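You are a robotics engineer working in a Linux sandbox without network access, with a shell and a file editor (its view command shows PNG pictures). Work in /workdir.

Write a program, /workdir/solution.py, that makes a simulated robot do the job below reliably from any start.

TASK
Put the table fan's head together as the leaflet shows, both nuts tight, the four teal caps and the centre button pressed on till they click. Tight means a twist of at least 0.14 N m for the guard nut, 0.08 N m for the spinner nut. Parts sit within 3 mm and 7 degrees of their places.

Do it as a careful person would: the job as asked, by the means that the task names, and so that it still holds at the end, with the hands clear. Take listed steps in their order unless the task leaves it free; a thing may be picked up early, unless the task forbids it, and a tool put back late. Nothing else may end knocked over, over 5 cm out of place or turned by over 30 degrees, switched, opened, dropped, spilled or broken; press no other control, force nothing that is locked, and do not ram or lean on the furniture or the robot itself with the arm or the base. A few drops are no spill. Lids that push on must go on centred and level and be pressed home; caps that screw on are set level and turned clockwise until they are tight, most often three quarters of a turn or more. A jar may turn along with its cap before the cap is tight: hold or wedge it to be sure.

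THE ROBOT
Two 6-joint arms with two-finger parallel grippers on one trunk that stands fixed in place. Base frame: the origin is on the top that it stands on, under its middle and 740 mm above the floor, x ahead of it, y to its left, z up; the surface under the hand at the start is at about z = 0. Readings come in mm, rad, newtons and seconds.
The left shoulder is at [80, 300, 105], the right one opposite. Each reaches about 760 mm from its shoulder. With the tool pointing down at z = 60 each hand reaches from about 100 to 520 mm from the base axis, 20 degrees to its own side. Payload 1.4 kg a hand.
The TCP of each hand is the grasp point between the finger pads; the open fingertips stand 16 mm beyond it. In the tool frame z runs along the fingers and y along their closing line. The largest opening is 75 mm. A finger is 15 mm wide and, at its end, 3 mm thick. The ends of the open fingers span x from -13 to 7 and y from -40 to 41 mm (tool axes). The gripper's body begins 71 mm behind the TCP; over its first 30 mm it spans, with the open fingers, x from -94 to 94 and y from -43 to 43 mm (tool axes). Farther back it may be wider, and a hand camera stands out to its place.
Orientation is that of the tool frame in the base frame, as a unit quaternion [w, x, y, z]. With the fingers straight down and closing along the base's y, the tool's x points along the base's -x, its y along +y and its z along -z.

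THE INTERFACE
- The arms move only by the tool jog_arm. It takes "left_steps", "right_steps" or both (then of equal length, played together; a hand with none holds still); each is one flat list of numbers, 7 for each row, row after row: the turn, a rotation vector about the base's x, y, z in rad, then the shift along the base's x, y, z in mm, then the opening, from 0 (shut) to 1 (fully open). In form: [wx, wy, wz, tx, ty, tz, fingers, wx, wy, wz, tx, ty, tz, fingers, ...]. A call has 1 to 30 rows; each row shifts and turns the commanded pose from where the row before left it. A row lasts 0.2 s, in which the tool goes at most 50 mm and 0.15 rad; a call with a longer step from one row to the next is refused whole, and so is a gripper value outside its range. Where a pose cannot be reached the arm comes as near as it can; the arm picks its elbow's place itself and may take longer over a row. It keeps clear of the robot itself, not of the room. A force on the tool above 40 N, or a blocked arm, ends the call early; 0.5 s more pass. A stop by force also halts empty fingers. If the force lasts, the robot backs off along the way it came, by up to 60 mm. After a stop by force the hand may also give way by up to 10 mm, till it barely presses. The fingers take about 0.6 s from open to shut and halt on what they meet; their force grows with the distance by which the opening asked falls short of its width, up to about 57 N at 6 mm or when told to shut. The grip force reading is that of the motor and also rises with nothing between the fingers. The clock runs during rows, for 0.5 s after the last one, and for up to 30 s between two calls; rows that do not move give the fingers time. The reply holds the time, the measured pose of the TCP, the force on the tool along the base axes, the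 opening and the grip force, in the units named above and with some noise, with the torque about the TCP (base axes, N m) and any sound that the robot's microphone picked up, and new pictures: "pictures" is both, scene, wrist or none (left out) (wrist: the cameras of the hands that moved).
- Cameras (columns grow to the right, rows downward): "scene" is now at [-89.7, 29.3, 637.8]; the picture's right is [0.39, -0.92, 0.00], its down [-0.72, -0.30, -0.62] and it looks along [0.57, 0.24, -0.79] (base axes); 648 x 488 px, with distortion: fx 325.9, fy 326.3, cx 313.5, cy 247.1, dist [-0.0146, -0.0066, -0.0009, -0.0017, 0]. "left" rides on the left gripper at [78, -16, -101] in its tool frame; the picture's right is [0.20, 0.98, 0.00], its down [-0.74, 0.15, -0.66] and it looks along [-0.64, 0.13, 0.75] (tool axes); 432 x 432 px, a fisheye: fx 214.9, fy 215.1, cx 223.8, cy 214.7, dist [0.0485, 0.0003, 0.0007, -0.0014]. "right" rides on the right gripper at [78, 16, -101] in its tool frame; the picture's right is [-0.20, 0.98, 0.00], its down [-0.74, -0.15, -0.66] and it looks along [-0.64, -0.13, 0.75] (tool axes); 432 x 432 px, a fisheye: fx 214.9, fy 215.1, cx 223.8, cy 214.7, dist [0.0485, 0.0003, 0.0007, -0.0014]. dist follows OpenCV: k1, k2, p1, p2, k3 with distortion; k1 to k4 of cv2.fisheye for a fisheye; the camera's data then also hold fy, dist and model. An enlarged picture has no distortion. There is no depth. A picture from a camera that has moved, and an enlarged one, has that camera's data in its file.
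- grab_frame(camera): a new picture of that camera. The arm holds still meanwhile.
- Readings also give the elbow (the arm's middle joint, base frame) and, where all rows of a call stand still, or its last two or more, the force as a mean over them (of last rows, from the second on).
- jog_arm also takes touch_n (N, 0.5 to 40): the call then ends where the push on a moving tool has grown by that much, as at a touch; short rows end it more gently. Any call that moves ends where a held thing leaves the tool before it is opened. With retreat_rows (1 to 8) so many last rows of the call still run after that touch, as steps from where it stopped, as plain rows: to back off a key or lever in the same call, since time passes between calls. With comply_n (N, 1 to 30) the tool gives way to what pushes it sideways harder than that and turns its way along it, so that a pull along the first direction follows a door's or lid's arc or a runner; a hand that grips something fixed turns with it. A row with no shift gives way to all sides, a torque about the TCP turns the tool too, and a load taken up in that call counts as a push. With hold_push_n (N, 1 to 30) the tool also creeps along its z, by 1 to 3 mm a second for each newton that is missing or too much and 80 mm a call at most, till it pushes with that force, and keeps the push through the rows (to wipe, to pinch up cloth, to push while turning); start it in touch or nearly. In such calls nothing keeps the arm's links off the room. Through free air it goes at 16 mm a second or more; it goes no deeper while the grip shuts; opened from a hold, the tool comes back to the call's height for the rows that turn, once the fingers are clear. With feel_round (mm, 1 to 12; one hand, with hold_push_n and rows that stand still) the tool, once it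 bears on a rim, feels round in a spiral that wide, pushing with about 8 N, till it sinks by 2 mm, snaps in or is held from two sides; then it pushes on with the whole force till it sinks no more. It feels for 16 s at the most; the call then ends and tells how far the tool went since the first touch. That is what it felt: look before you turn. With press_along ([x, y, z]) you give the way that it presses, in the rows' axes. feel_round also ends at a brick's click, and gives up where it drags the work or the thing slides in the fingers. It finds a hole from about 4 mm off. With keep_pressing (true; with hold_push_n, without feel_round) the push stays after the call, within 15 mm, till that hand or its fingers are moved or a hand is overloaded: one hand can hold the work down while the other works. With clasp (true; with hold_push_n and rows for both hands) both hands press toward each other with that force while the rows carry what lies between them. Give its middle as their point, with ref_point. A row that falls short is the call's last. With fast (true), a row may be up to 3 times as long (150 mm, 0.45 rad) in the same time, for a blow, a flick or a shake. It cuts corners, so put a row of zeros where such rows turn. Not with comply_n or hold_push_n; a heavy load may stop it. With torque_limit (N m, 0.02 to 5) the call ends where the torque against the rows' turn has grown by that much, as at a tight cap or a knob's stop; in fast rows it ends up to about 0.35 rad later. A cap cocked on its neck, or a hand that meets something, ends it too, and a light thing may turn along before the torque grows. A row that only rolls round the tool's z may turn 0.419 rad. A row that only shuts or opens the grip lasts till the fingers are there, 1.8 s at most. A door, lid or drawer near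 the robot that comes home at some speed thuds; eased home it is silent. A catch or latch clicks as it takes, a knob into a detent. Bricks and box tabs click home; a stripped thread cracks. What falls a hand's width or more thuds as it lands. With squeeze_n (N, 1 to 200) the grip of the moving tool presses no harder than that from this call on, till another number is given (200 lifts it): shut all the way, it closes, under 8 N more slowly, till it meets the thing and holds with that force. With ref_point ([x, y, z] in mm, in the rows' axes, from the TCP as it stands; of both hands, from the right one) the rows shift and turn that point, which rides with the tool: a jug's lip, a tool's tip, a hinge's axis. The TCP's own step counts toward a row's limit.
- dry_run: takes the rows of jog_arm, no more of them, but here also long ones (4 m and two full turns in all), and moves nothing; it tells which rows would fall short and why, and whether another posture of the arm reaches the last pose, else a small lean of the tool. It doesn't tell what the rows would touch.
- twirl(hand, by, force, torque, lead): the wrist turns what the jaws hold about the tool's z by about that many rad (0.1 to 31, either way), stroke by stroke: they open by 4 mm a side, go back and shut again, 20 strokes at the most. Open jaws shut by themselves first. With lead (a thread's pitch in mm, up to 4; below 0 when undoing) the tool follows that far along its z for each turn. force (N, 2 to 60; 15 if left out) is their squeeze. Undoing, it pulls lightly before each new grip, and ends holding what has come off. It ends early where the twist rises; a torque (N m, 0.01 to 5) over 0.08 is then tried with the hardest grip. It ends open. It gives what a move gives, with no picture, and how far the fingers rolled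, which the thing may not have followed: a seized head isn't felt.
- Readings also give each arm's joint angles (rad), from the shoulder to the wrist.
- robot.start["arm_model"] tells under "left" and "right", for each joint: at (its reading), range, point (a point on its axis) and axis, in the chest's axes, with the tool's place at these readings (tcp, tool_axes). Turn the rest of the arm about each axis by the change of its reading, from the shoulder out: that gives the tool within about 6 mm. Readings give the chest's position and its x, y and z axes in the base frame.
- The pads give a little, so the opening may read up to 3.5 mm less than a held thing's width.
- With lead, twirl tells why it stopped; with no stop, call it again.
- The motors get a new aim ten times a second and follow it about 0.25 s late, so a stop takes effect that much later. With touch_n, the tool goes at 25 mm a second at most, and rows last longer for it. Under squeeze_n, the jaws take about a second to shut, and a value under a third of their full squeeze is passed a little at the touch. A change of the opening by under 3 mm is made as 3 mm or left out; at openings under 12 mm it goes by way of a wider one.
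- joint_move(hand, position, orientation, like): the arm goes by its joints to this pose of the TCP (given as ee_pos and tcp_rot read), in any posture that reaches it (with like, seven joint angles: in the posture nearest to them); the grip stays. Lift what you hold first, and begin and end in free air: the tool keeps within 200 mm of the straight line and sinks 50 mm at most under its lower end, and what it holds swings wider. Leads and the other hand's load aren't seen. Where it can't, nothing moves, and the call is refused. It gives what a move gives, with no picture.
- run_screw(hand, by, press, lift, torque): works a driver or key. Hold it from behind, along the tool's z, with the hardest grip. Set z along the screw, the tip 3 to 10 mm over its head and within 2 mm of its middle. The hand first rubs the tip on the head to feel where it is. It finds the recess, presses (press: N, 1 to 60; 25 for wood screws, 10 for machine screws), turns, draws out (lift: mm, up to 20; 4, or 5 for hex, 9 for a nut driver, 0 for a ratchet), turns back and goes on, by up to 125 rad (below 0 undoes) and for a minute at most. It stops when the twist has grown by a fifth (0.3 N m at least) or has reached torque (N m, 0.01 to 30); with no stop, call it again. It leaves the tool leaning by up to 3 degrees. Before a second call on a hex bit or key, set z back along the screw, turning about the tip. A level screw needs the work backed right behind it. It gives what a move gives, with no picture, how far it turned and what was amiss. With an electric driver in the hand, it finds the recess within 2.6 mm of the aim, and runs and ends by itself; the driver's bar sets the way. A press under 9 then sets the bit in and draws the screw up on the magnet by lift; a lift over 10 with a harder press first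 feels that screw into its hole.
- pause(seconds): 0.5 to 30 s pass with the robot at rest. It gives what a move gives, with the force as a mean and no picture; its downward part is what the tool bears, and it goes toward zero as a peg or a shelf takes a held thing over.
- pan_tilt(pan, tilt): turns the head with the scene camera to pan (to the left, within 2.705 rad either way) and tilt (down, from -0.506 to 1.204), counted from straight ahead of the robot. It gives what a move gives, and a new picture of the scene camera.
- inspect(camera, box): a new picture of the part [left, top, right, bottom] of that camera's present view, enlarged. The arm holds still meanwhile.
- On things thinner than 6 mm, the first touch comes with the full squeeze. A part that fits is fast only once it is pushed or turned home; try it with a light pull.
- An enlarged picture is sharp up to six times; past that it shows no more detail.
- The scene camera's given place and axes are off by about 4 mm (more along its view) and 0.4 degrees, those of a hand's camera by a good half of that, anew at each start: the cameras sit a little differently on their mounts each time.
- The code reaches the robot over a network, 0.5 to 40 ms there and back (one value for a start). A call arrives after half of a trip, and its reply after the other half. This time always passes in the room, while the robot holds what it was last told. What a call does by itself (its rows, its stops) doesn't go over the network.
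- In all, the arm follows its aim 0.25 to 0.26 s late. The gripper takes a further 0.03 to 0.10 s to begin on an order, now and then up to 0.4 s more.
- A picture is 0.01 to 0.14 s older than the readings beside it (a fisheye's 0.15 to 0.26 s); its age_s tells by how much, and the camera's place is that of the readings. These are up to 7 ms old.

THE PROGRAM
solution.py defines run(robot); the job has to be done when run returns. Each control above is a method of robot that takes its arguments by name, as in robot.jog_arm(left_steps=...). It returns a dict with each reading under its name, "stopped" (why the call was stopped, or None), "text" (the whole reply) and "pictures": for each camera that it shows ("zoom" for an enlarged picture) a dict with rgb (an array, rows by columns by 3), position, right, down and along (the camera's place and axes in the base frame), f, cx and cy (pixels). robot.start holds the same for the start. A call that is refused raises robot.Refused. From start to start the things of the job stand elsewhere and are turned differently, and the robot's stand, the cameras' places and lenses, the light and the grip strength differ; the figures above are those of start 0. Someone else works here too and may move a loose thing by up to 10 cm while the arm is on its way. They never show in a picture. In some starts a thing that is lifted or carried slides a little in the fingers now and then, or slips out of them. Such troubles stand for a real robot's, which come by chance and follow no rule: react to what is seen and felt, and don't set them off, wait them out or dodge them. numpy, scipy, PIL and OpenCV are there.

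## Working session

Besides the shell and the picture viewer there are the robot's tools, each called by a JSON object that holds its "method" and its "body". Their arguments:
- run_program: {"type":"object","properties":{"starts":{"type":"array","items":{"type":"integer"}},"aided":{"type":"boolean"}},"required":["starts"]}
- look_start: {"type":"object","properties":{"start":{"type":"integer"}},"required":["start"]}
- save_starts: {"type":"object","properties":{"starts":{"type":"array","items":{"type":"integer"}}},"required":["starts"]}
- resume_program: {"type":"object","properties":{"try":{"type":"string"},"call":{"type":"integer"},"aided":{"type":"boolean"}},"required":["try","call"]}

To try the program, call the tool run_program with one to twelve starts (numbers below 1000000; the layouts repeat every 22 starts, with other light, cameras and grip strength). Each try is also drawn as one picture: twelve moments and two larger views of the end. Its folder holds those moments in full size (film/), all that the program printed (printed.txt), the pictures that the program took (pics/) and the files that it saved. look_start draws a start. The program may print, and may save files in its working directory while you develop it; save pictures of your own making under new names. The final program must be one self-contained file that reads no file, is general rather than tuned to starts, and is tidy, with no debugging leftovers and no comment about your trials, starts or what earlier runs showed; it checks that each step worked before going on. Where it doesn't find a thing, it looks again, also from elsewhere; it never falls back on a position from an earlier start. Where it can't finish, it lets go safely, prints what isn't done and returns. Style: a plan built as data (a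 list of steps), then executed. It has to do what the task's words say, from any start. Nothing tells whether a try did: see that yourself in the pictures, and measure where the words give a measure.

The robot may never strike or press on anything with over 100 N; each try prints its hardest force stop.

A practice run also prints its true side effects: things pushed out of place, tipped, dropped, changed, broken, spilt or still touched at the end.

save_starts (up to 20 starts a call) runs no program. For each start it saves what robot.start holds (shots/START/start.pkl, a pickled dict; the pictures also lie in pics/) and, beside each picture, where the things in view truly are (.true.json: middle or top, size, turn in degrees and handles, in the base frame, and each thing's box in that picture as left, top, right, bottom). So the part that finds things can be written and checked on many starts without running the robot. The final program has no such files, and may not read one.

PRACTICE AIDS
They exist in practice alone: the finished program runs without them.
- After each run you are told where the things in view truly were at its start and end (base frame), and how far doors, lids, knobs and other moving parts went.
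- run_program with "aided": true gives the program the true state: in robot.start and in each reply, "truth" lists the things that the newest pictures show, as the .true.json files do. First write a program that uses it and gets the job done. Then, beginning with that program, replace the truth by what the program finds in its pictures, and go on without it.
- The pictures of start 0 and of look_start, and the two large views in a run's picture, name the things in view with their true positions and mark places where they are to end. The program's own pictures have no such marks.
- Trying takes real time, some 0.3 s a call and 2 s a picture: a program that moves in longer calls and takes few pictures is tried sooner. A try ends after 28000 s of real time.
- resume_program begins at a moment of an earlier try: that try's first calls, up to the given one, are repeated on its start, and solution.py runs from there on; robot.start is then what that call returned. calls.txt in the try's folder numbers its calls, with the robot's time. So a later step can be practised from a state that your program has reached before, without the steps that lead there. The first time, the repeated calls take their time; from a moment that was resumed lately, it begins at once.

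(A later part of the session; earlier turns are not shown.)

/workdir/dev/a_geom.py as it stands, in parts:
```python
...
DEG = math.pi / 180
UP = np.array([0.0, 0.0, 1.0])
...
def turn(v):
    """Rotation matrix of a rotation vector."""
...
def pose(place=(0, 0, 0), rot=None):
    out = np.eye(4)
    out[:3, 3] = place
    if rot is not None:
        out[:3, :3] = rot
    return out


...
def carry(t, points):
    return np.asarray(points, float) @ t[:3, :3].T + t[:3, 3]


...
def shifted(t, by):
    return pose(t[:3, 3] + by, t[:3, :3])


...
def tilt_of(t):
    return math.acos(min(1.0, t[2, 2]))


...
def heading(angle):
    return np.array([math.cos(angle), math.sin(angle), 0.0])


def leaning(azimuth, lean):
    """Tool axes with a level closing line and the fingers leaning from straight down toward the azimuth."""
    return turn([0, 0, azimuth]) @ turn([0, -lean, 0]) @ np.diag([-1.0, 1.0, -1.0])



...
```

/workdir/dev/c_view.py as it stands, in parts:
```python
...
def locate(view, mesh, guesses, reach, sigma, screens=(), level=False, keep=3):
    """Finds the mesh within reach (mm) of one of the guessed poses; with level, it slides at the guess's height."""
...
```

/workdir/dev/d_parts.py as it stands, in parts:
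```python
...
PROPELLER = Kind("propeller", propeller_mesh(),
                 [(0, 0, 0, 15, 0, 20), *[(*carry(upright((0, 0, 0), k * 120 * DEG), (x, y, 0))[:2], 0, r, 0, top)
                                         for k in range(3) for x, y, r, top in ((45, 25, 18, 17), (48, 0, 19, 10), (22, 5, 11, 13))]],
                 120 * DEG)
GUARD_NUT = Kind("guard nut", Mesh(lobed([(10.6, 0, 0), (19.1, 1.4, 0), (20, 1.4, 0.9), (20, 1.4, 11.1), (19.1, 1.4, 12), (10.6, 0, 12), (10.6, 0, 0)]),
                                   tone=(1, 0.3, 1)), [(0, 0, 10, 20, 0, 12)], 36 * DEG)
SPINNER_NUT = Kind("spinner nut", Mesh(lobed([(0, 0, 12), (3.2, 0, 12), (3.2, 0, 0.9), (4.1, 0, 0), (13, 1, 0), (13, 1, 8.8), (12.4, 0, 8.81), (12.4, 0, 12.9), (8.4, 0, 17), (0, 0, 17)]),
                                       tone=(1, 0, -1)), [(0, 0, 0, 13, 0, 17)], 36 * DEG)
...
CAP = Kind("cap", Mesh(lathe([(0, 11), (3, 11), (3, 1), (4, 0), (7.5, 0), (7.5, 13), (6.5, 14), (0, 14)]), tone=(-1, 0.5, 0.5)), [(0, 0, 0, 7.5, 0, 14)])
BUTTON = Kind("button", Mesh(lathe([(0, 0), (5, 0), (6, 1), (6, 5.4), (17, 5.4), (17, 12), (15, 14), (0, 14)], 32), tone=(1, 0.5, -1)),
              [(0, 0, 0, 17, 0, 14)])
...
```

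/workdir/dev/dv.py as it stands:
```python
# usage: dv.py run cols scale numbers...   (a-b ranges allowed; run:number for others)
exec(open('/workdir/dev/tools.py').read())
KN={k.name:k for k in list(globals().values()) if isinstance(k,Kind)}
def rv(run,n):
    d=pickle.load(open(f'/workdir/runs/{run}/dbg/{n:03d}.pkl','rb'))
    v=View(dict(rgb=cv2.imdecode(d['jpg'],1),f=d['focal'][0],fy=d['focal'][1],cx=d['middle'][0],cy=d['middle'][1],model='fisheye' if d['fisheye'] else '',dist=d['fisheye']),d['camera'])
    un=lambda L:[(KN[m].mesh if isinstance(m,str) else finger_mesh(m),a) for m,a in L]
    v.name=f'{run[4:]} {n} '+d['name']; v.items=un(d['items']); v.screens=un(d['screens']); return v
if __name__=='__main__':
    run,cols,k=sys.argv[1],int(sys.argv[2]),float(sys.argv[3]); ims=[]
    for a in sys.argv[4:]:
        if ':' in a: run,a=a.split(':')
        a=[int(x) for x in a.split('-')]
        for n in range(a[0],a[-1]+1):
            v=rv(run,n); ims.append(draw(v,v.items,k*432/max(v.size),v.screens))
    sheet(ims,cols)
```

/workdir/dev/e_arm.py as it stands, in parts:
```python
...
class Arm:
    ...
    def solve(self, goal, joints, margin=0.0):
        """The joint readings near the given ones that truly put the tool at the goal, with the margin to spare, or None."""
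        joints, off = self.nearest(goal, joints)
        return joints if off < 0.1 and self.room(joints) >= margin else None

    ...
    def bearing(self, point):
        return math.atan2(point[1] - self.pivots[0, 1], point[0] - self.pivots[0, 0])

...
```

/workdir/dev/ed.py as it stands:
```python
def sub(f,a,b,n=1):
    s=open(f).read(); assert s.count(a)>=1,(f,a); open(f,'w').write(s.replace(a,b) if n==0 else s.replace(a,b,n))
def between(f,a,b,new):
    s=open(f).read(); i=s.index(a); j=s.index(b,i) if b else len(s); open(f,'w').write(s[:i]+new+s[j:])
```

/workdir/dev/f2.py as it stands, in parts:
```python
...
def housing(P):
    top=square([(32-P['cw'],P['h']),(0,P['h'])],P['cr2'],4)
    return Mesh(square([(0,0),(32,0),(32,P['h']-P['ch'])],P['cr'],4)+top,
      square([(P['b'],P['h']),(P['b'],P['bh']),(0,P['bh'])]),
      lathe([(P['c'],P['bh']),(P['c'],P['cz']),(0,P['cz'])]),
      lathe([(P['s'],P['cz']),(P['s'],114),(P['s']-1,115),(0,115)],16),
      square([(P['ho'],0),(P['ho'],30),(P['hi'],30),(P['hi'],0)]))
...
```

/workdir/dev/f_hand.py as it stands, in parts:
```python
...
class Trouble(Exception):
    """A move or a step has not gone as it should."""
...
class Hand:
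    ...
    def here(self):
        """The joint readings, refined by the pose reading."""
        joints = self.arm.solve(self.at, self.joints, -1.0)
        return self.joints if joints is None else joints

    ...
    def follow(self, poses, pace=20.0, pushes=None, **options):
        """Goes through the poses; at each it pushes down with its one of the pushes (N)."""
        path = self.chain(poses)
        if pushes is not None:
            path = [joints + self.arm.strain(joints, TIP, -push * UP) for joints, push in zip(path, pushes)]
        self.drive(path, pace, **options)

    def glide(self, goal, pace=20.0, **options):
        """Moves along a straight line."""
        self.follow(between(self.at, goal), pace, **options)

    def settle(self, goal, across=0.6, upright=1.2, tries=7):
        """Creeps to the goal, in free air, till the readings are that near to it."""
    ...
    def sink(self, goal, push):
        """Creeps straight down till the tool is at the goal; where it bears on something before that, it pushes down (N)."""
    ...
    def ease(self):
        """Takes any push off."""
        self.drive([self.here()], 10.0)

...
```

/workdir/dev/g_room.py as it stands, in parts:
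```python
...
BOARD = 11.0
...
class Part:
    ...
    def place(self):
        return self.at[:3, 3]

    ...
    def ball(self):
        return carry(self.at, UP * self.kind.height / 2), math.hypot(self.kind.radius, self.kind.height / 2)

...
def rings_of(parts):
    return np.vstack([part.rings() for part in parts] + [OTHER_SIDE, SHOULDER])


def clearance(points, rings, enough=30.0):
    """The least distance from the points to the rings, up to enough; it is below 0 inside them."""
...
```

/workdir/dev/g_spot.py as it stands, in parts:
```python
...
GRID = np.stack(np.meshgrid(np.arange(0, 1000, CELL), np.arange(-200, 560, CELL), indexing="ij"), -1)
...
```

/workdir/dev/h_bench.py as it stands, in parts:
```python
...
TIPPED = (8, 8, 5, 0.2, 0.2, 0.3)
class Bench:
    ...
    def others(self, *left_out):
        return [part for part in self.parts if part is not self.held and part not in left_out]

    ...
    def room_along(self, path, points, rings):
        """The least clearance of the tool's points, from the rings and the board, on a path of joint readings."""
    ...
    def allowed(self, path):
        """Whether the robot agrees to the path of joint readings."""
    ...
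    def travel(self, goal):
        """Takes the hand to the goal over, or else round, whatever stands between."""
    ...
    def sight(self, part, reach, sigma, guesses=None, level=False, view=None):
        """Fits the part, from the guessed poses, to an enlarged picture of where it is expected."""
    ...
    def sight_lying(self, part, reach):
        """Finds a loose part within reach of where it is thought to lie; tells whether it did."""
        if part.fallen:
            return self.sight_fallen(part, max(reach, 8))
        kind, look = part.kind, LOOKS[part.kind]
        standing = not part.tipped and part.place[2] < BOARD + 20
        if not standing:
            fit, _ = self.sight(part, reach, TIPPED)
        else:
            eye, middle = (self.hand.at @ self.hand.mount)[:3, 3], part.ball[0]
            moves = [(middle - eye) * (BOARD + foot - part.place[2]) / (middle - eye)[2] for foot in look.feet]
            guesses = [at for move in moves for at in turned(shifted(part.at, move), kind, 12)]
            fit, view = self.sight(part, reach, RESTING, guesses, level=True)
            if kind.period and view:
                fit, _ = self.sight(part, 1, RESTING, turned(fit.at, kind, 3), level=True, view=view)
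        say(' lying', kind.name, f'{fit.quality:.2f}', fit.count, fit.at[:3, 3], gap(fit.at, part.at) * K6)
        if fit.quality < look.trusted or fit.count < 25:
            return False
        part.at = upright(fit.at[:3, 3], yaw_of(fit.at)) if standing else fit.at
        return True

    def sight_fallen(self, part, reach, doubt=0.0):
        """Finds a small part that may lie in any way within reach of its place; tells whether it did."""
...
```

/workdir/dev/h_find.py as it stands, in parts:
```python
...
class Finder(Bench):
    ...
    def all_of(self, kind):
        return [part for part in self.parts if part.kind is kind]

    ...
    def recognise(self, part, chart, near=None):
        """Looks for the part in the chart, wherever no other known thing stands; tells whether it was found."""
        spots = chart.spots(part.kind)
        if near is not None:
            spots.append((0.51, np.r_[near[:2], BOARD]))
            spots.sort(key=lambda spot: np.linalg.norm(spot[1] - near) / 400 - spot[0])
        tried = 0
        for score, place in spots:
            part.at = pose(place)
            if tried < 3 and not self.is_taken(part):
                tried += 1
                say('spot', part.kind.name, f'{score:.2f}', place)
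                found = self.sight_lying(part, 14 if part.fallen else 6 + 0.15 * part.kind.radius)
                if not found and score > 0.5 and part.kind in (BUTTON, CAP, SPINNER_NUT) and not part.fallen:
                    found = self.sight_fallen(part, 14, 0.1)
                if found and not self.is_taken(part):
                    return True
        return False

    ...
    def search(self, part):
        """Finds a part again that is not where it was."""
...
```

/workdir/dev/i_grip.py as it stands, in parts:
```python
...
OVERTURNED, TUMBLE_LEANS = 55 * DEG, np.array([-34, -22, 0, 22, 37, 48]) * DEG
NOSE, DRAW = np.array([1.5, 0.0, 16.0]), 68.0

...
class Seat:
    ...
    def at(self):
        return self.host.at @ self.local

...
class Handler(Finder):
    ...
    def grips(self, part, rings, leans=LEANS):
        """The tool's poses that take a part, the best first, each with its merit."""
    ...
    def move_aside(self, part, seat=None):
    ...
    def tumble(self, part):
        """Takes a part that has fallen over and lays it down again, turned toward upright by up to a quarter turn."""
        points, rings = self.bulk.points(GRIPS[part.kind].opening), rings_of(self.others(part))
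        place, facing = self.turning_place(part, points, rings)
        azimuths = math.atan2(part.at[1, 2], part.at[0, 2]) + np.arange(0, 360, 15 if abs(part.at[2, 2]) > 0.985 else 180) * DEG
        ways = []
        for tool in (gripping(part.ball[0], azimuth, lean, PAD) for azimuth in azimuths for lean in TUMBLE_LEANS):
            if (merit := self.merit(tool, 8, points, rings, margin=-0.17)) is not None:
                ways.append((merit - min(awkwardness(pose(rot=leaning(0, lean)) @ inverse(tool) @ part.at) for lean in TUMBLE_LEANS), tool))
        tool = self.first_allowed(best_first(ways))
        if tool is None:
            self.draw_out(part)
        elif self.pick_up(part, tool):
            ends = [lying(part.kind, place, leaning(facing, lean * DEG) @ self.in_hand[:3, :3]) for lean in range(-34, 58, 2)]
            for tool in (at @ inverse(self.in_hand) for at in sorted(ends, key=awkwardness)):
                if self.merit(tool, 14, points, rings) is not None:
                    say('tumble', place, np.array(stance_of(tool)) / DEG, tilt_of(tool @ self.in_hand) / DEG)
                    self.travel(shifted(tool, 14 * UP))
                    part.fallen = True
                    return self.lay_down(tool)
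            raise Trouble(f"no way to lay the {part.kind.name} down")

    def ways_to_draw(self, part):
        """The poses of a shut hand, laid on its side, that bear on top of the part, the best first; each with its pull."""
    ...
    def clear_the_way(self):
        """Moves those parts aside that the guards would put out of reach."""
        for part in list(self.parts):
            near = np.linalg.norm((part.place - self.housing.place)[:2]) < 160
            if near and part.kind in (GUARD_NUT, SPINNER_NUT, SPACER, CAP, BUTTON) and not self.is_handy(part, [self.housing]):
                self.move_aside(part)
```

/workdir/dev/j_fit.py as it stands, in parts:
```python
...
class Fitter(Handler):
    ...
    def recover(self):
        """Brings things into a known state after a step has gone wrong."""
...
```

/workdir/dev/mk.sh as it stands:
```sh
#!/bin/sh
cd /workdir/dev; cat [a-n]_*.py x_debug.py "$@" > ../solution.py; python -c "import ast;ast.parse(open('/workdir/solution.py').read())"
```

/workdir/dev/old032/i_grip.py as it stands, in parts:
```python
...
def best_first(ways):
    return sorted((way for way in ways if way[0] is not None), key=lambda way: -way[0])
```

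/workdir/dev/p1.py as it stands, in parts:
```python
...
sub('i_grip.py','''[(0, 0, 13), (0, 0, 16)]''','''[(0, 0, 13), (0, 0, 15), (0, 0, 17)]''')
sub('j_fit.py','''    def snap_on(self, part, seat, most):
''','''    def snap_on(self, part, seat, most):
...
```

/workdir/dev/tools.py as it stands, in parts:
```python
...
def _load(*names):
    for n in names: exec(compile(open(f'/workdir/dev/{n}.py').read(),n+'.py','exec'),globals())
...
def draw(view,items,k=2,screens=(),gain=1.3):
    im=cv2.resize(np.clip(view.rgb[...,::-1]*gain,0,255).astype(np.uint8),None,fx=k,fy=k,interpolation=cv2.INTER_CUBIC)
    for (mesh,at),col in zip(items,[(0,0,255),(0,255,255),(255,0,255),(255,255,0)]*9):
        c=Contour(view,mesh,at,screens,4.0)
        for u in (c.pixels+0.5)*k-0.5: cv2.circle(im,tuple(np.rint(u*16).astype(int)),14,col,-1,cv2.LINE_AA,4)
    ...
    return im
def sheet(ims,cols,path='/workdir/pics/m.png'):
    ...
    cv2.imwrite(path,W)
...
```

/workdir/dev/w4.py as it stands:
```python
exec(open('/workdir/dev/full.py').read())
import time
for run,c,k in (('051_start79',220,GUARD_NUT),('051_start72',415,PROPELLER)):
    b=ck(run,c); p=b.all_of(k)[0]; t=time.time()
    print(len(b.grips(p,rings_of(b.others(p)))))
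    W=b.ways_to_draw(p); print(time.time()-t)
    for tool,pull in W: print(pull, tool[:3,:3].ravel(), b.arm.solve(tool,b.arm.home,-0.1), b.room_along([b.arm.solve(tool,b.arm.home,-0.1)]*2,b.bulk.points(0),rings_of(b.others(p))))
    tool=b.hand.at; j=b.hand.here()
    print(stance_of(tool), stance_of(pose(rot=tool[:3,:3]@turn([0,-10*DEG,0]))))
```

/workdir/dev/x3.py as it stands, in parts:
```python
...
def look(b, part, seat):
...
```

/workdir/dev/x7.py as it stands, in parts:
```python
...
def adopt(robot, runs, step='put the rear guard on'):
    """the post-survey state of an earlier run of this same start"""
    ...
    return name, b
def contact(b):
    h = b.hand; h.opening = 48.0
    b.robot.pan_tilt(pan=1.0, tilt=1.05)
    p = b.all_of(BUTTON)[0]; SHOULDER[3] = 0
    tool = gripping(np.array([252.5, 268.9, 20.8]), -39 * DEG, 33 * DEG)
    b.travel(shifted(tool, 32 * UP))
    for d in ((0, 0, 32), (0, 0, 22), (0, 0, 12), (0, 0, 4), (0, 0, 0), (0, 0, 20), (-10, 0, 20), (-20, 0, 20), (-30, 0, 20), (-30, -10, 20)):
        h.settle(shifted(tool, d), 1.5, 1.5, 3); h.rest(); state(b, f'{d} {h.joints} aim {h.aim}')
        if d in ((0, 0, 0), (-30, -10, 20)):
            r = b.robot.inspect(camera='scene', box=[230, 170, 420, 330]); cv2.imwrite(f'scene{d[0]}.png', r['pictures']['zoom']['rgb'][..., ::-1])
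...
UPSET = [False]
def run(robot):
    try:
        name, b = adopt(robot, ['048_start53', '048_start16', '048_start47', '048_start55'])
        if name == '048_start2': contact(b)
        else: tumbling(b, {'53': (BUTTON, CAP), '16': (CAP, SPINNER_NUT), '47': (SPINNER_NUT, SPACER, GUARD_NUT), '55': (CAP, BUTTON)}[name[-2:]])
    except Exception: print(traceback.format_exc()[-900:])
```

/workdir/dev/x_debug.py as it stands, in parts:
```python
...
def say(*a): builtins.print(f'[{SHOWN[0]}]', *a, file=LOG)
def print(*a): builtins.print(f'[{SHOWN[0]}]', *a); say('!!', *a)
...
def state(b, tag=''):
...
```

```bash
cd /workdir; grep -v 'stops so far' runs/053_start72/log.txt | cut -c1-200 | head -40
```

```text
[0] == put the propeller on call 415 t568 wall576 cpu1
[0] draw propeller [769.39 265.43 11.24] [-64.75 20.77 -0.00] [0.31 0.59 0.75 0.95 -0.19 -0.24 -0.00 0.79 -0.62]
[2]  lying propeller 0.75 314 [759.39 263.58 7.67] [-10.00 -1.85 -3.58 0.39 0.10 1.54]
[2]  over t587 tip [761.76 268.33 35.15] az-107.7 lean-0.3 w0.0 g0.6 F [-1.40 0.20 1.00] M [-0.02 -0.04 -0.02]
[2]  on t599 tip [762.57 268.11 28.30] az-107.6 lean0.3 w0.0 g1.0 F [1.00 -0.03 1.64] M [0.00 0.00 0.01]
[2]  drawn t605 tip [693.67 287.80 10.48] az-106.3 lean2.7 w0.0 g0.2 F [0.60 -0.10 -0.20] M [0.00 -0.02 0.02]
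[3] spot propeller 0.73 [746.00 264.00 11.00]
[5]  lying propeller 0.79 375 [748.03 265.59 12.36] [2.03 1.59 1.36 0.20 0.04 61.58]
[5] way merit 23.9 [-2.85 55.00] elbow 0.71 [748.03 265.59 25.36]
[7]  lying propeller 0.80 254 [751.52 264.55 9.43] [3.49 -1.04 -2.93 0.16 0.28 -0.32]
[9]  lying propeller 0.87 307 [752.90 264.66 8.47] [1.38 0.11 -0.96 0.20 0.53 0.03]
[9]  down t628 tip [752.80 265.16 20.79] az-3.0 lean55.0 w43.8 g0.0 F [-2.40 -0.50 -0.10] M [0.05 -0.04 -0.01]
[9]  shut t630 tip [750.90 264.75 21.34] az-3.2 lean54.8 w28.7 g35.4 F [-0.67 0.17 0.47] M [0.00 -0.01 -0.01]
[10]  held 0.88 [-0.67 0.21 0.96 0.27 0.05 0.39] 28.7
[10] bring [-23.39 54.83] [0.41 0.24 1.83 0.19 1.62 0.15]
[11]  held 0.85 [0.02 0.00 -0.00 -0.00 0.04 0.12] 28.7
[12]  host 0.54 [0.61 -0.68 0.77 0.39 -0.01 0.35]
[12]  miss [-2.29 3.10 4.86 -0.19 0.91 0.01]
[13]  held 0.83 [0.03 0.02 0.01 -0.02 0.03 0.12] 28.7
[14]  host 0.55 [0.66 -0.50 0.74 0.43 0.01 0.13]
[14]  miss [0.12 0.22 3.94 0.04 0.02 0.00]
[15]  held 0.84 [-0.09 0.02 -0.00 -0.03 -0.00 -0.07] 28.7
[16]  host 0.56 [0.91 -1.06 0.78 0.35 0.01 0.03]
[16]  over [-0.12 0.08 23.90] yaw 41.7 t651 tip [524.86 97.28 134.60] az-23.4 lean54.7 w28.7 g34.7 F [-1.10 0.30 -0.20] M [-0.01 0.01 -0.04]
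[16]  open t658 tip [526.44 97.15 110.84] az-23.1 lean55.0 w43.8 g0.0 F [0.12 0.33 -0.02] M [0.00 0.03 -0.01]
[18]  host 0.50 [1.29 -0.70 2.04 0.26 -0.12 0.18]
[18]  on propeller 0.53 [0.07 -0.08 1.24] tilt 1.5 yaw 41.2
[18] !! []
```

```bash
cd /workdir/dev; cat > /tmp/p.py <<'EOF'
exec(open('ed.py').read())
between('i_grip.py', '    def ways_to_draw(', '    def clear_the_way(', '''    def ways_to_draw(self, part):
        """Poses in which the shut hand, laid on its side, hooks behind the part or bears on it, the best first; each with its pull."""
        points, rings, ways = self.bulk.points(0.0), rings_of(self.others(part)), []
        top = np.r_[part.ball[0][:2], part.rings()[:, 5].max()]
        for swing, lean, roll, behind in itertools.product(range(-90, 91, 15), (45, 55), (-90, -60, 60, 90), (min(part.kind.radius, 17) + 4, 0)):
            out = -heading(self.arm.bearing(top) + swing * DEG)
            tool = pose(top - behind * out, leaning(self.arm.bearing(top) + swing * DEG, lean * DEG) @ turn([0, 0, roll * DEG])) @ pose(-NOSE)
            path = [self.arm.solve(shifted(tool, back * out + up * UP), self.arm.home, -0.1) for back, up in ((DRAW, 10), (0, 8), (0, 0), (DRAW, 0))]
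            if all(joints is not None for joints in path) and (room := self.room_along(path, points, rings)) > 2:
                track = np.r_[top[:2], BOARD + 5] + np.linspace(15, 45, 4)[:, None] * out
                gain = min(math.dist(track[-1, :2], self.housing.place[:2]), 140) - max(math.dist(track[-1, :2], self.arm.pivots[0, :2]), 600)
                ways.append((room + 0.3 * gain + 15 * (behind > 0) + min(clearance(track, rings, 90) - part.kind.radius, 5), (tool, DRAW * out, path)))
        return ((tool, pull) for _, (tool, pull, path) in best_first(ways)[:6] if self.allowed([self.hand.here(), *path]))

    def draw_out(self, part):
        """Draws a part that no grip reaches over the board, out from under the guard or nearer to the arm."""
        hand, planned = self.hand, part.ball[0]
        tool, pull = next(self.ways_to_draw(part), (None, None))
        if tool is None or planned[2] > BOARD + 30:
            raise Trouble(f"no way to get at the {part.kind.name}")
        say('draw', part.kind.name, part.place, pull, carry(tool, NOSE), tool[:3, :3].ravel())
        hand.opening = 0.0
        self.travel(away := shifted(tool, pull + 10 * UP))
        hand.settle(shifted(tool, pull / 2 + 10 * UP), 2.0, 2.0)
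        if self.sight_lying(part, 12) and np.linalg.norm(part.ball[0] - planned) < 15:
            tool = shifted(tool, part.ball[0] - planned)
            hand.settle(shifted(tool, 7 * UP), 1.5, 1.5)
            state(self, ' over')
            hand.sink(shifted(tool, -4 * UP), 1.0)
            state(self, ' on')
            hand.follow([shifted(hand.at, share * pull) for share in (0.25, 0.5, 0.75, 1.0)], 3.0, [0.7] * 4)
            state(self, ' drawn')
            part.at = shifted(part.at, 0.6 * pull)
            hand.ease()
            hand.glide(shifted(hand.at, 14 * UP), 4.0)
        hand.glide(away, 6.0)
        part.fallen = part.kind.radius < 30
        self.search(part)

''')
EOF
python /tmp/p.py
python - <<'EOF'
s=open('x7.py').read()
s=s[:s.index('def contact')]+'''def run(robot):
    try:
        name, b = adopt(robot, ['048_start53', '048_start16', '048_start47', '048_start55'])
        for kind in {'53': (BUTTON, CAP), '16': (CAP, SPINNER_NUT), '47': (SPINNER_NUT, GUARD_NUT), '55': (PROPELLER, BUTTON)}[name[-2:]]:
            p = b.all_of(kind)[-1]; before = p.place
            try: b.draw_out(p); say('MOVED', kind.name, p.place - before, tilt_of(p.at) / DEG)
            except Trouble as t: print(t); b.recover()
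    except Exception: print(traceback.format_exc()[-900:])
'''
open('x9.py','w').write(s)
EOF
sh mk.sh x9.py
```

```text
(no output)
```

{"method": "run_program", "body": {"starts": [53,16,47,55]}}

```text
start 53: the program ran to its end; ended at 70 s after 30 calls; force stops 0; side effects: none; picture: runs/054_start53/film.png
truly, at the start (base frame, mm): rear guard middle [775.0, 83.0, 35.0], turned -180.0 degrees; shaft spacer middle [535.0, 260.0, 24.0], turned -180.0 degrees; fan propeller middle [698.0, 261.0, 21.0], turned -177.0 degrees; front guard middle [195.0, 96.0, 32.0], turned -180.0 degrees; guard nut middle [490.0, 205.0, 17.0], turned -180.0 degrees; spinner nut middle [572.0, 271.0, 20.0], turned 82.0 degrees; guard cap middle [332.0, 105.0, 18.0], turned 138.0 degrees; guard cap middle [422.0, 265.0, 18.0], turned -180.0 degrees; guard cap middle [389.0, 126.0, 18.0], turned 109.0 degrees; guard cap middle [425.0, 214.0, 18.0], turned -121.0 degrees; centre button middle [228.0, 294.0, 18.0], turned -113.0 degrees; fan head leaflet middle [484.0, -181.0, 133.0], turned 175.0 degrees; fan job board middle [510.0, 145.0, 21.0], turned -180.0 degrees; fan housing middle [510.0, 100.0, 69.0], turned -180.0 degrees
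truly, at the end (base frame, mm): rear guard middle [775.0, 83.0, 35.0], turned 180.0 degrees; shaft spacer middle [535.0, 260.0, 24.0], turned 180.0 degrees; fan propeller middle [698.0, 261.0, 21.0], turned -177.0 degrees; front guard middle [195.0, 96.0, 32.0], turned -180.0 degrees; guard nut middle [490.0, 205.0, 17.0], turned 180.0 degrees; spinner nut middle [572.0, 271.0, 20.0], turned 82.0 degrees; guard cap middle [332.0, 105.0, 18.0], turned 138.0 degrees; guard cap middle [422.0, 265.0, 18.0], turned 180.0 degrees; guard cap middle [359.0, 154.0, 18.0], turned 106.0 degrees; guard cap middle [425.0, 214.0, 18.0], turned -121.0 degrees; centre button middle [228.0, 294.0, 18.0], turned -113.0 degrees; fan head leaflet middle [484.0, -181.0, 133.0], turned 175.0 degrees; fan housing middle [510.0, 100.0, 69.0], turned 180.0 degrees; fan job board middle [510.0, 145.0, 21.0], turned 180.0 degrees
[0] no free way for the hand

start 16: the program ran to its end; ended at 75 s after 39 calls; force stops 0; side effects: none; picture: runs/054_start16/film.png
truly, at the start (base frame, mm): rear guard middle [775.0, 83.0, 35.0], turned -180.0 degrees; shaft spacer middle [535.0, 260.0, 24.0], turned -180.0 degrees; fan propeller middle [642.0, 231.0, 21.0], turned 180.0 degrees; front guard middle [260.0, 83.0, 32.0], turned -180.0 degrees; guard nut middle [490.0, 205.0, 17.0], turned -180.0 degrees; spinner nut middle [428.0, 155.0, 20.0], turned -10.0 degrees; guard cap middle [404.0, 245.0, 18.0], turned 62.0 degrees; guard cap middle [306.0, 254.0, 18.0], turned -122.0 degrees; guard cap middle [472.0, 267.0, 18.0], turned 171.0 degrees; guard cap middle [323.0, 205.0, 18.0], turned -139.0 degrees; centre button middle [251.0, 212.0, 18.0], turned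 -177.0 degrees; fan job board middle [510.0, 145.0, 21.0], turned 180.0 degrees; fan housing middle [510.0, 100.0, 69.0], turned 180.0 degrees; fan head leaflet middle [585.0, -163.0, 133.0], turned -177.0 degrees
truly, at the end (base frame, mm): rear guard middle [775.0, 83.0, 35.0], turned 180.0 degrees; shaft spacer middle [535.0, 260.0, 24.0], turned 180.0 degrees; fan propeller middle [642.0, 231.0, 21.0], turned 180.0 degrees; front guard middle [260.0, 83.0, 32.0], turned 180.0 degrees; guard nut middle [490.0, 205.0, 17.0], turned 180.0 degrees; spinner nut middle [428.0, 155.0, 20.0], turned -11.0 degrees; guard cap middle [404.0, 245.0, 18.0], turned 62.0 degrees; guard cap middle [315.0, 309.0, 18.0], turned -120.0 degrees; guard cap middle [472.0, 267.0, 18.0], turned 171.0 degrees; guard cap middle [323.0, 205.0, 18.0], turned -139.0 degrees; centre button middle [251.0, 212.0, 18.0], turned -177.0 degrees; fan head leaflet middle [585.0, -163.0, 133.0], turned -177.0 degrees; fan job board middle [510.0, 145.0, 21.0], turned 180.0 degrees; fan housing middle [510.0, 100.0, 69.0], turned 180.0 degrees

start 47: the program ran to its end; ended at 68 s after 42 calls; force stops 0; side effects: none; picture: runs/054_start47/film.png
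truly, at the start (base frame, mm): rear guard middle [775.0, 83.0, 35.0], turned -180.0 degrees; shaft spacer middle [535.0, 260.0, 24.0], turned -180.0 degrees; fan propeller middle [705.0, 248.0, 21.0], turned 97.0 degrees; front guard middle [260.0, 83.0, 32.0], turned 180.0 degrees; guard nut middle [490.0, 205.0, 17.0], turned 180.0 degrees; spinner nut middle [380.0, 224.0, 20.0], turned -39.0 degrees; guard cap middle [410.0, 266.0, 18.0], turned 156.0 degrees; guard cap middle [499.0, 266.0, 18.0], turned -74.0 degrees; guard cap middle [422.0, 215.0, 18.0], turned 1.0 degrees; guard cap middle [448.0, 269.0, 18.0], turned -170.0 degrees; centre button middle [281.0, 213.0, 18.0], turned -64.0 degrees; fan head leaflet middle [446.0, -151.0, 133.0], turned 177.0 degrees; fan job board middle [510.0, 145.0, 21.0], turned -180.0 degrees; fan housing middle [510.0, 100.0, 69.0], turned -180.0 degrees
truly, at the end (base frame, mm): rear guard middle [775.0, 83.0, 35.0], turned 180.0 degrees; shaft spacer middle [535.0, 260.0, 24.0], turned -180.0 degrees; fan propeller middle [705.0, 248.0, 21.0], turned 97.0 degrees; front guard middle [260.0, 83.0, 32.0], turned 180.0 degrees; guard nut middle [490.0, 205.0, 17.0], turned 180.0 degrees; spinner nut middle [361.0, 233.0, 20.0], turned -39.0 degrees; guard cap middle [410.0, 266.0, 18.0], turned 156.0 degrees; guard cap middle [499.0, 266.0, 18.0], turned -74.0 degrees; guard cap middle [422.0, 215.0, 18.0], turned 1.0 degrees; guard cap middle [448.0, 269.0, 18.0], turned -170.0 degrees; centre button middle [281.0, 213.0, 18.0], turned -64.0 degrees; fan head leaflet middle [446.0, -151.0, 133.0], turned 177.0 degrees; fan housing middle [510.0, 100.0, 69.0], turned 180.0 degrees; fan job board middle [510.0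, 145.0, 21.0], turned 180.0 degrees

start 55: the program ran to its end; ended at 146 s after 137 calls; force stops 0; side effects: none; picture: runs/054_start55/film.png
truly, at the start (base frame, mm): rear guard middle [775.0, 83.0, 35.0], turned 180.0 degrees; shaft spacer middle [535.0, 260.0, 24.0], turned -180.0 degrees; fan propeller middle [648.0, 269.0, 21.0], turned -46.0 degrees; front guard middle [192.0, 114.0, 32.0], turned -98.0 degrees; guard nut middle [490.0, 205.0, 17.0], turned 180.0 degrees; spinner nut middle [395.0, 148.0, 20.0], turned 75.0 degrees; guard cap middle [349.0, 181.0, 18.0], turned -100.0 degrees; guard cap middle [377.0, 246.0, 18.0], turned 19.0 degrees; guard cap middle [411.0, 98.0, 18.0], turned -95.0 degrees; guard cap middle [303.0, 246.0, 18.0], turned -177.0 degrees; centre button middle [246.0, 303.0, 18.0], turned -172.0 degrees; fan head leaflet middle [474.0, -182.0, 133.0], turned 176.0 degrees; fan job board middle [510.0, 145.0, 21.0], turned -180.0 degrees; fan housing middle [510.0, 100.0, 69.0], turned -180.0 degrees; stabiliser job board middle [510.0, -63.0, -173.0], turned 180.0 degrees
truly, at the end (base frame, mm): rear guard middle [775.0, 83.0, 35.0], turned -180.0 degrees; shaft spacer middle [535.0, 260.0, 24.0], turned -180.0 degrees; fan propeller middle [609.0, 311.0, 22.0], turned -47.0 degrees; front guard middle [192.0, 114.0, 32.0], turned -98.0 degrees; guard nut middle [490.0, 205.0, 17.0], turned -180.0 degrees; spinner nut middle [395.0, 148.0, 20.0], turned 75.0 degrees; guard cap middle [349.0, 181.0, 18.0], turned -100.0 degrees; guard cap middle [377.0, 246.0, 18.0], turned 19.0 degrees; guard cap middle [411.0, 98.0, 18.0], turned -95.0 degrees; guard cap middle [303.0, 246.0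, 18.0], turned -177.0 degrees; centre button middle [245.0, 324.0, 8.0], turned -170.0 degrees; fan head leaflet middle [474.0, -182.0, 133.0], turned 176.0 degrees; fan job board middle [510.0, 145.0, 21.0], turned -180.0 degrees; fan housing middle [510.0, 100.0, 69.0], turned -180.0 degrees; stabiliser job board middle [510.0, -63.0, -173.0], turned 180.0 degrees
[80] the propeller is not to be seen
```

```bash
cd /workdir; for s in 53 16 47 55; do grep -v 'stops so far' runs/054_start$s/log.txt | cut -c1-170 | head -24; done
```

```text
[0] 048_start53
[0] draw button [220.32 294.52 10.31] [2.28 67.96 -0.00] [219.62 273.53 24.31] [-1.00 0.02 -0.02 0.03 0.71 -0.71 -0.00 -0.71 -0.71]
[0] detour [-1.87, -1.43, -1.43]
[0] tight travel
[0] !! no free way for the hand
[0] draw cap [380.99 126.13 11.59] [-49.38 46.75 -0.00] [389.34 118.23 25.59] [-0.69 -0.51 0.51 -0.73 0.49 -0.49 -0.00 -0.71 -0.71]
[1]  lying cap 0.91 182 [381.55 124.39 11.20] [0.56 -1.75 -0.40 -0.08 -0.38 -0.16]
[1]  over t45 tip [386.19 111.23 33.03] az46.1 lean0.2 w0.0 g43.3 F [1.00 0.10 -1.20] M [0.00 -0.02 -0.02]
[1]  on t57 tip [387.80 112.23 23.32] az46.7 lean0.4 w0.0 g43.1 F [0.78 -0.04 0.85] M [0.01 -0.01 0.01]
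[1]  drawn t62 tip [336.54 158.41 21.60] az47.6 lean-1.0 w0.0 g43.3 F [0.80 -0.10 0.30] M [0.01 0.00 -0.01]
[2] spot cap 0.95 [352.00 154.00 11.00]
[3]  fallen cap ['0:0.87', '25:0.55', '52:0.43', '56:0.38', '92:0.46', '115:0.39', '133:0.40', '180:0.56'] 127 [351.04 154.05 12.12]
[4] MOVED cap [-29.95 27.92 0.53] 0.0
[0] 048_start16
[0] draw cap [313.48 256.65 11.55] [11.44 67.03 -0.00] [311.55 245.31 25.55] [-0.99 0.12 -0.12 0.17 0.70 -0.70 -0.00 -0.71 -0.71]
[0] detour [-1.73, -0.57, -0.57, -0.57]
[0] tight travel
[1]  lying cap 0.89 181 [313.59 255.52 12.45] [0.11 -1.12 0.89 -0.17 0.12 -1.54]
[1]  over t29 tip [306.19 245.68 34.33] az-10.0 lean0.9 w0.0 g36.3 F [0.50 0.30 0.00] M [0.04 -0.04 -0.02]
[1]  on t40 tip [306.14 242.57 24.93] az-9.2 lean-0.2 w0.0 g36.2 F [-0.32 -0.18 0.36] M [-0.03 0.02 0.01]
[1]  drawn t45 tip [316.66 304.11 27.52] az-8.4 lean-1.1 w0.0 g36.8 F [0.20 0.30 1.80] M [-0.04 0.02 0.00]
[2] spot cap 0.99 [322.00 310.00 11.00]
[3]  fallen cap ['0:0.85', '0:0.72', '54:0.45', '64:0.45', '90:0.44', '121:0.21', '145:0.30', '180:0.59'] 122 [321.87 310.76 11.82]
[4] MOVED cap [8.39 54.11 0.26] 0.0
[4] draw spinner nut [365.20 268.28 11.34] [-67.64 7.01 -0.00] [382.11 266.53 28.34] [0.10 0.70 0.70 0.99 -0.07 -0.07 -0.00 0.71 -0.71]
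[6]  lying spinner nut 0.03 179 [377.96 250.52 13.34] [12.75 -17.76 2.01 0.05 0.02 -17.64]
[7] spot spinner nut 0.51 [365.20 268.28 11.00]
[8]  fallen spinner nut ['12:0.04', '30:0.04', '41:0.05', '54:0.05', '83:0.05', '113:0.05', '136:0.07', '175:0.03'] 186 [378.86 244.32 27.13]
[9] spot spinner nut 0.80 [434.00 158.00 11.00]
[10]  fallen spinner nut ['0:0.80', '38:0.40', '38:0.38', '44:0.34', '94:0.37', '129:0.36', '134:0.35', '177:0.37'] 198 [435.38 158.48 11.14]
[11] MOVED spinner nut [70.17 -109.81 -0.19] 0.0
[0] 048_start47
[0] draw spinner nut [390.19 219.76 11.61] [-59.68 32.60 -0.00] [405.11 211.61 28.61] [0.48 0.62 0.62 0.88 -0.34 -0.34 -0.00 0.71 -0.71]
[2]  lying spinner nut 0.78 292 [393.10 219.04 11.71] [2.91 -0.72 0.10 0.40 -0.09 -0.17]
[2]  over t26 tip [411.53 215.87 35.35] az-118.9 lean-0.0 w0.0 g36.0 F [0.60 -0.10 -0.30] M [0.01 0.00 0.02]
[2]  on t33 tip [410.10 216.21 24.90] az-118.6 lean-0.4 w0.0 g36.1 F [0.50 -0.10 -0.20] M [0.03 0.01 0.00]
[2]  drawn t39 tip [346.58 249.63 21.73] az-118.0 lean0.0 w0.0 g36.3 F [0.10 0.00 0.00] M [0.01 0.00 0.03]
[3] spot spinner nut 0.90 [370.00 230.00 11.00]
[4]  fallen spinner nut ['0:0.84', '27:0.32', '31:0.35', '69:0.35', '88:0.32', '123:0.41', '143:0.31', '177:0.30'] 244 [371.67 229.98 11.09]
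[5] MOVED spinner nut [-18.51 10.22 -0.51] 0.0
[5] draw guard nut [597.04 242.56 11.94] [-42.71 52.92 -0.00] [610.23 226.21 23.94] [-0.78 -0.44 0.44 -0.63 0.55 -0.55 -0.00 -0.71 -0.71]
[7]  lying guard nut 0.04 245 [612.55 245.02 12.24] [15.51 2.47 0.29 -0.01 -0.01 -31.53]
[8] spot guard nut 0.51 [597.04 242.56 11.00]
[9]  fallen guard nut ['6:0.03', '25:0.04', '47:0.02', '66:0.05', '92:0.02'] 262 [605.24 219.27 36.03]
[10] spot guard nut 0.75 [502.00 200.00 11.00]
[11]  fallen guard nut ['7:0.40', '26:0.29', '43:0.33', '65:0.25', '90:0.20'] 400 [502.17 199.53 10.04]
[12] MOVED guard nut [-94.88 -43.03 -1.90] 0.0
[0] 048_start55
[0] draw propeller [633.08 282.72 12.90] [-46.62 49.50 -0.00] [647.48 267.43 32.90] [-0.73 -0.48 0.48 -0.69 0.51 -0.51 -0.00 -0.71 -0.71]
[2]  lying propeller 0.69 314 [635.51 281.15 12.61] [2.42 -1.57 -0.29 -0.03 -0.13 -0.29]
[2]  over t22 tip [646.40 261.28 40.38] az43.3 lean-0.1 w0.0 g46.0 F [-0.70 0.30 -0.40] M [0.04 0.01 0.03]
[2]  on t31 tip [646.11 261.41 28.48] az43.0 lean0.6 w0.0 g46.1 F [-1.70 -0.60 -0.80] M [0.01 0.02 -0.01]
[2]  drawn t37 tip [602.43 305.12 31.08] az42.4 lean1.1 w0.0 g46.1 F [1.20 -1.60 1.70] M [-0.02 -0.01 -0.01]
[3] spot propeller 0.60 [604.00 308.00 11.00]
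[5]  lying propeller 0.26 370 [595.55 322.64 11.29] [-8.45 14.64 0.29 -0.04 -0.25 -45.53]
[5] spot propeller 0.51 [607.53 310.85 11.00]
[7]  lying propeller 0.25 379 [594.86 322.46 12.35] [-12.68 11.61 1.35 0.20 -0.36 -45.33]
[8] spot propeller 0.64 [602.00 312.00 11.00]
[10]  lying propeller 0.24 379 [593.13 326.06 11.43] [-8.87 14.06 0.43 0.03 -0.37 -39.70]
[10] spot propeller 0.51 [607.53 310.85 11.00]
[12]  lying propeller 0.25 374 [594.09 326.19 10.01] [-13.45 15.34 -0.99 -0.09 -0.24 -39.73]
[12] spot propeller 0.38 [554.00 318.00 11.00]
[14]  lying propeller 0.32 280 [592.91 323.90 13.44] [38.91 5.90 2.44 0.02 0.01 -45.27]
[15] spot propeller 0.55 [610.00 302.00 11.00]
[17]  lying propeller 0.24 362 [594.70 322.49 12.17] [-15.30 20.49 1.17 0.27 -0.41 -36.33]
[17] spot propeller 0.51 [607.53 310.85 11.00]
[19]  lying propeller 0.25 357 [594.26 322.28 12.51] [-13.27 11.43 1.51 0.14 -0.47 -44.66]
[19] spot propeller 0.34 [586.00 344.00 11.00]
[21]  lying propeller 0.34 179 [594.22 323.97 11.00] [8.22 -20.03 0.00 0.06 -0.01 -35.74]
[22] spot propeller 0.57 [608.00 304.00 11.00]
[24]  lying propeller 0.24 362 [594.33 323.65 12.47] [-13.67 19.65 1.47 0.17 -0.35 -36.68]
```

```bash
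cd /workdir/dev; cat > w6.py <<'EOF'
import sys
sys.argv=['x']; __name__='m'
exec(open('/workdir/dev/dv.py').read())
_load('g_room','g_spot','h_bench')
import time
ims=[]
for n in (5,7,10,14,17,21):
    v=rv('054_start55',n); at=v.items[0][1]; t=time.time()
    g=[at@pose(rot=turn(12*DEG*heading(w*45*DEG))) for w in range(8)]
    fit=locate(v,PROPELLER.mesh,g,8,TIPPED,v.screens)
    print(v.name,fit.quality,tilt_of(fit.at)/DEG,fit.at[:3,3],time.time()-t)
    ims.append(draw(v,[(PROPELLER.mesh,fit.at)],0.9*432/max(v.size)))
sheet(ims,3)
EOF
python w6.py
```

```text
start55 5 propeller q0.26 n370 0.711484593837535 14.9574697650359 [593.86 319.96  14.02] 0.1286640167236328
start55 7 propeller q0.25 n379 0.7166212534059946 14.940446821929024 [593.92 320.03  13.95] 0.10705041885375977
start55 10 propeller q0.24 n379 0.7438692098092643 15.03064115263509 [593.73 321.47  13.46] 0.11043667793273926
start55 14 propeller q0.32 n280 0.8071428571428572 15.146475870755452 [593.81 321.48  13.31] 0.10109281539916992
start55 17 propeller q0.24 n362 0.7410714285714286 15.209004753978821 [594.38 320.22  13.35] 0.10643219947814941
start55 21 propeller q0.34 n179 0.9 15.264241709609397 [594.51 320.2   12.78] 0.0884249210357666
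```

View /workdir/pics/m.png

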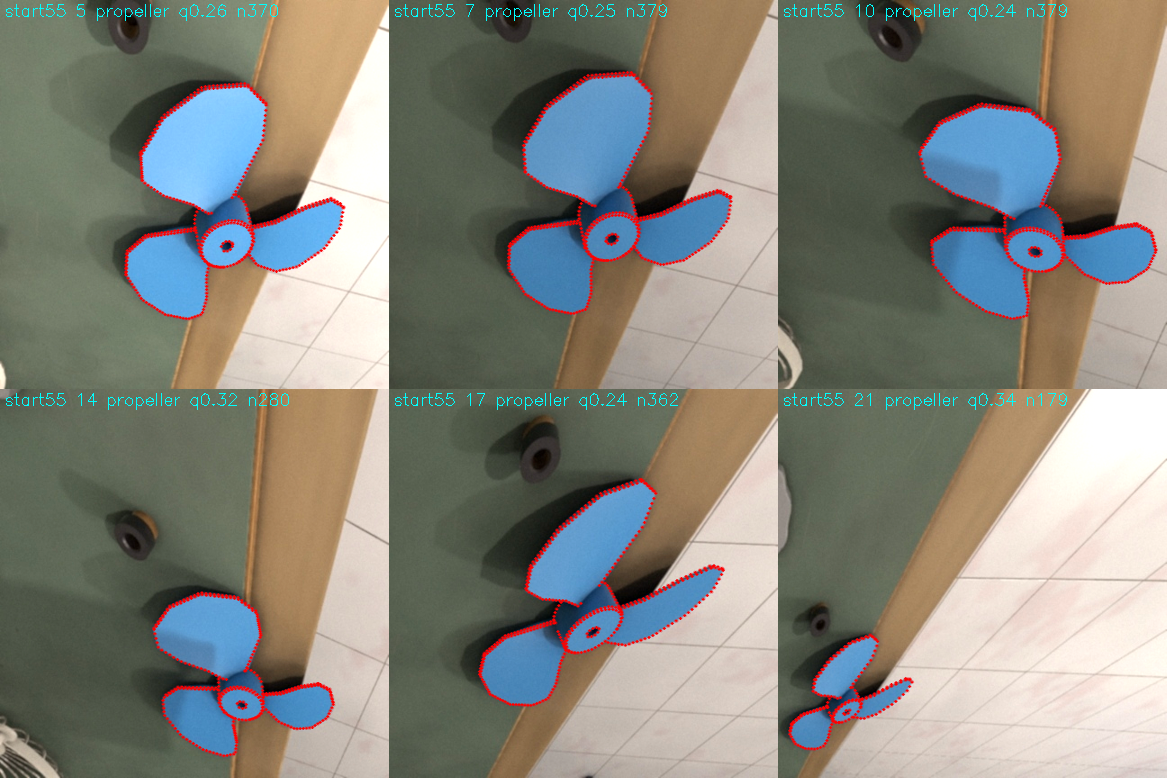

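```bash
cd /workdir/dev; cat > /tmp/p.py <<'EOF'
exec(open('ed.py').read())
sub('h_bench.py', '''        if part.fallen:
            return self.sight_fallen(part, max(reach, 8))
''', '''        if part.fallen and part.kind.radius < 30:
            return self.sight_fallen(part, max(reach, 8))
''')
sub('h_bench.py', '''        say(' lying', kind.name''', '''            if part.fallen and view and fit.quality < look.trusted:
                guesses = [fit.at @ pose(rot=turn(tilt * DEG * heading(way * DEG))) for tilt in (12, 24) for way in range(0, 360, 45)]
                (fit, _), standing = self.sight(part, 10, TIPPED, guesses, view=view), False
        say(' lying', kind.name''')
for f in ('i_grip.py','j_fit.py'): sub(f, 'part.fallen = part.kind.radius < 30', 'part.fallen = True', 0)
sub('h_find.py', '14 if part.fallen else 6 + 0.15 * part.kind.radius', 'max(14 * part.fallen, 6 + 0.15 * part.kind.radius)')
sub('i_grip.py', '''                track = np.r_[top[:2], BOARD + 5] + np.linspace(15, 45, 4)[:, None] * out
                gain = min(math.dist(track[-1, :2], self.housing.place[:2]), 140) - max(math.dist(track[-1, :2], self.arm.pivots[0, :2]), 600)
                ways.append((room + 0.3 * gain + 15 * (behind > 0) + min(clearance(track, rings, 90) - part.kind.radius, 5), (tool, DRAW * out, path)))
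''', '''                track = np.r_[top[:2], BOARD + 5] + np.linspace(15, 55, 5)[:, None] * out
                gain = min(math.dist(track[-1, :2], self.housing.place[:2]), 140) - max(math.dist(track[-1, :2], self.arm.pivots[0, :2]), 600)
                bare = self.bare[np.linalg.norm(GRID - track[-1, :2], axis=-1) < 30].mean()
                room += min(clearance(track, rings, 90) - part.kind.radius, 5)
                ways.append((room + 0.3 * gain + 40 * bare + 15 * (behind > 0), (tool, DRAW * out, path)))
''')
sub('i_grip.py', '16.0]), 68.0', '16.0]), 60.0')
EOF
python /tmp/p.py; grep -n 'fallen' [a-n]_*.py | grep -v 'say\|show' | cut -c1-170; python w4.py | cut -c1-120; sh mk.sh
```

```text
g_room.py:16:        self.kind, self.local, self.host, self.fallen = kind, local, host, False
h_bench.py:152:        if part.fallen and part.kind.radius < 30:
h_bench.py:153:            return self.sight_fallen(part, max(reach, 8))
h_bench.py:165:            if part.fallen and view and fit.quality < look.trusted:
h_bench.py:174:    def sight_fallen(self, part, reach, doubt=0.0):
h_find.py:111:                found = self.sight_lying(part, max(14 * part.fallen, 6 + 0.15 * part.kind.radius))
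h_find.py:112:                if not found and score > 0.5 and part.kind in (BUTTON, CAP, SPINNER_NUT) and not part.fallen:
h_find.py:113:                    found = self.sight_fallen(part, 14, 0.1)
i_grip.py:169:        if part.kind is SPACER and not part.fallen and part.place[2] > BOARD + PEG_SHOULDER / 2 and not self.all_of(PEG):
i_grip.py:171:        self.held, self.in_hand, self.came_from, part.fallen = part, inverse(hand.at) @ part.at, part.at, False
i_grip.py:282:            part.fallen = True
i_grip.py:306:        """Takes a part that has fallen over and lays it down again, turned toward upright by up to a quarter turn."""
i_grip.py:323:                    part.fallen = True
i_grip.py:365:        part.fallen = True
j_fit.py:287:            part.fallen = True
0
9.537349939346313
[-40.89  43.91  -0.  ] [-0.73 -0.39  0.56 -0.68  0.42 -0.6  -0.   -0.82 -0.57] [ 0.02  0.4   2.14 -0.2   0.96  1.04] 10.
[-28.14  52.99  -0.  ] [-0.9   0.21  0.38 -0.15  0.67 -0.72 -0.41 -0.71 -0.57] [0.03 0.48 1.89 0.14 0.8  0.26] 8.4643121
[-50.86  31.83  -0.  ] [-0.53 -0.49  0.69 -0.85  0.3  -0.43 -0.   -0.82 -0.57] [ 0.07  0.31  2.3  -0.4   1.2   1.29] 7.0
[-28.14  52.99  -0.  ] [-0.88 -0.27  0.38 -0.47  0.51 -0.72 -0.   -0.82 -0.57] [-0.01  0.51  1.91  0.12  0.78  0.74] 8.5
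[-40.89  43.91  -0.  ] [-0.73 -0.48  0.48 -0.68  0.52 -0.52 -0.   -0.71 -0.71] [0.06 0.4  1.98 0.11 1.08 0.98] 3.5798824
[-28.14  52.99  -0.  ] [-0.88 -0.33  0.33 -0.47  0.62 -0.62 -0.   -0.71 -0.71] [0.04 0.52 1.77 0.37 0.93 0.69] 3.3150483
(-0.09587576309441145, 0.2786789381406489) (-0.09587576309441145, 0.45321213816967765)
0
4.4296956062316895
[-57.13  18.32  -0.  ] [ 0.31  0.55  0.78  0.95 -0.18 -0.25 -0.    0.82 -0.57] [ 0.08  1.2   0.68  0.37  1.43 -1.56] 18.
[-50.44  32.49  -0.  ] [ 0.54  0.48  0.69  0.84 -0.31 -0.44 -0.    0.82 -0.57] [ 0.02  1.27  0.54  0.51  1.18 -1.77] 18.
[-59.93   2.91  -0.  ] [-0.05 -0.57  0.82 -1.    0.03 -0.04 -0.   -0.82 -0.57] [-0.01  1.29  0.53  0.43  1.57  1.68] 18.
[-58.64 -12.7   -0.  ] [ 0.21 -0.56  0.8  -0.98 -0.12  0.17 -0.   -0.82 -0.57] [0.05 1.2  0.7  0.36 1.83 1.86] 18.344602
[-57.13  18.32  -0.  ] [ 0.31  0.55  0.78  0.95 -0.18 -0.25 -0.    0.82 -0.57] [ 0.07  1.06  0.96  0.23  1.43 -1.57] 18.
[-50.44  32.49  -0.  ] [ 0.54  0.48  0.69  0.84 -0.31 -0.44 -0.    0.82 -0.57] [ 0.    1.11  0.85  0.37  1.16 -1.79] 18.
(-0.049566678124697734, 0.9819388365362665) (-0.049566678124697734, 1.15647176102433)
```

```bash
cd /workdir/dev; cat > /tmp/p.py <<'EOF'
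exec(open('ed.py').read())
between('i_grip.py', '            elif not self.grips(part, rings_of(self.others(part))):\n', '        raise Trouble(f"no way to take', '''            elif seat.host.kind is not None and self.grips(part, rings_of(self.others(part))):
                self.move_aside(part, seat)
            else:
                self.draw_out(part)
''')
EOF
python /tmp/p.py; sh mk.sh
```

```text
(no output)
```

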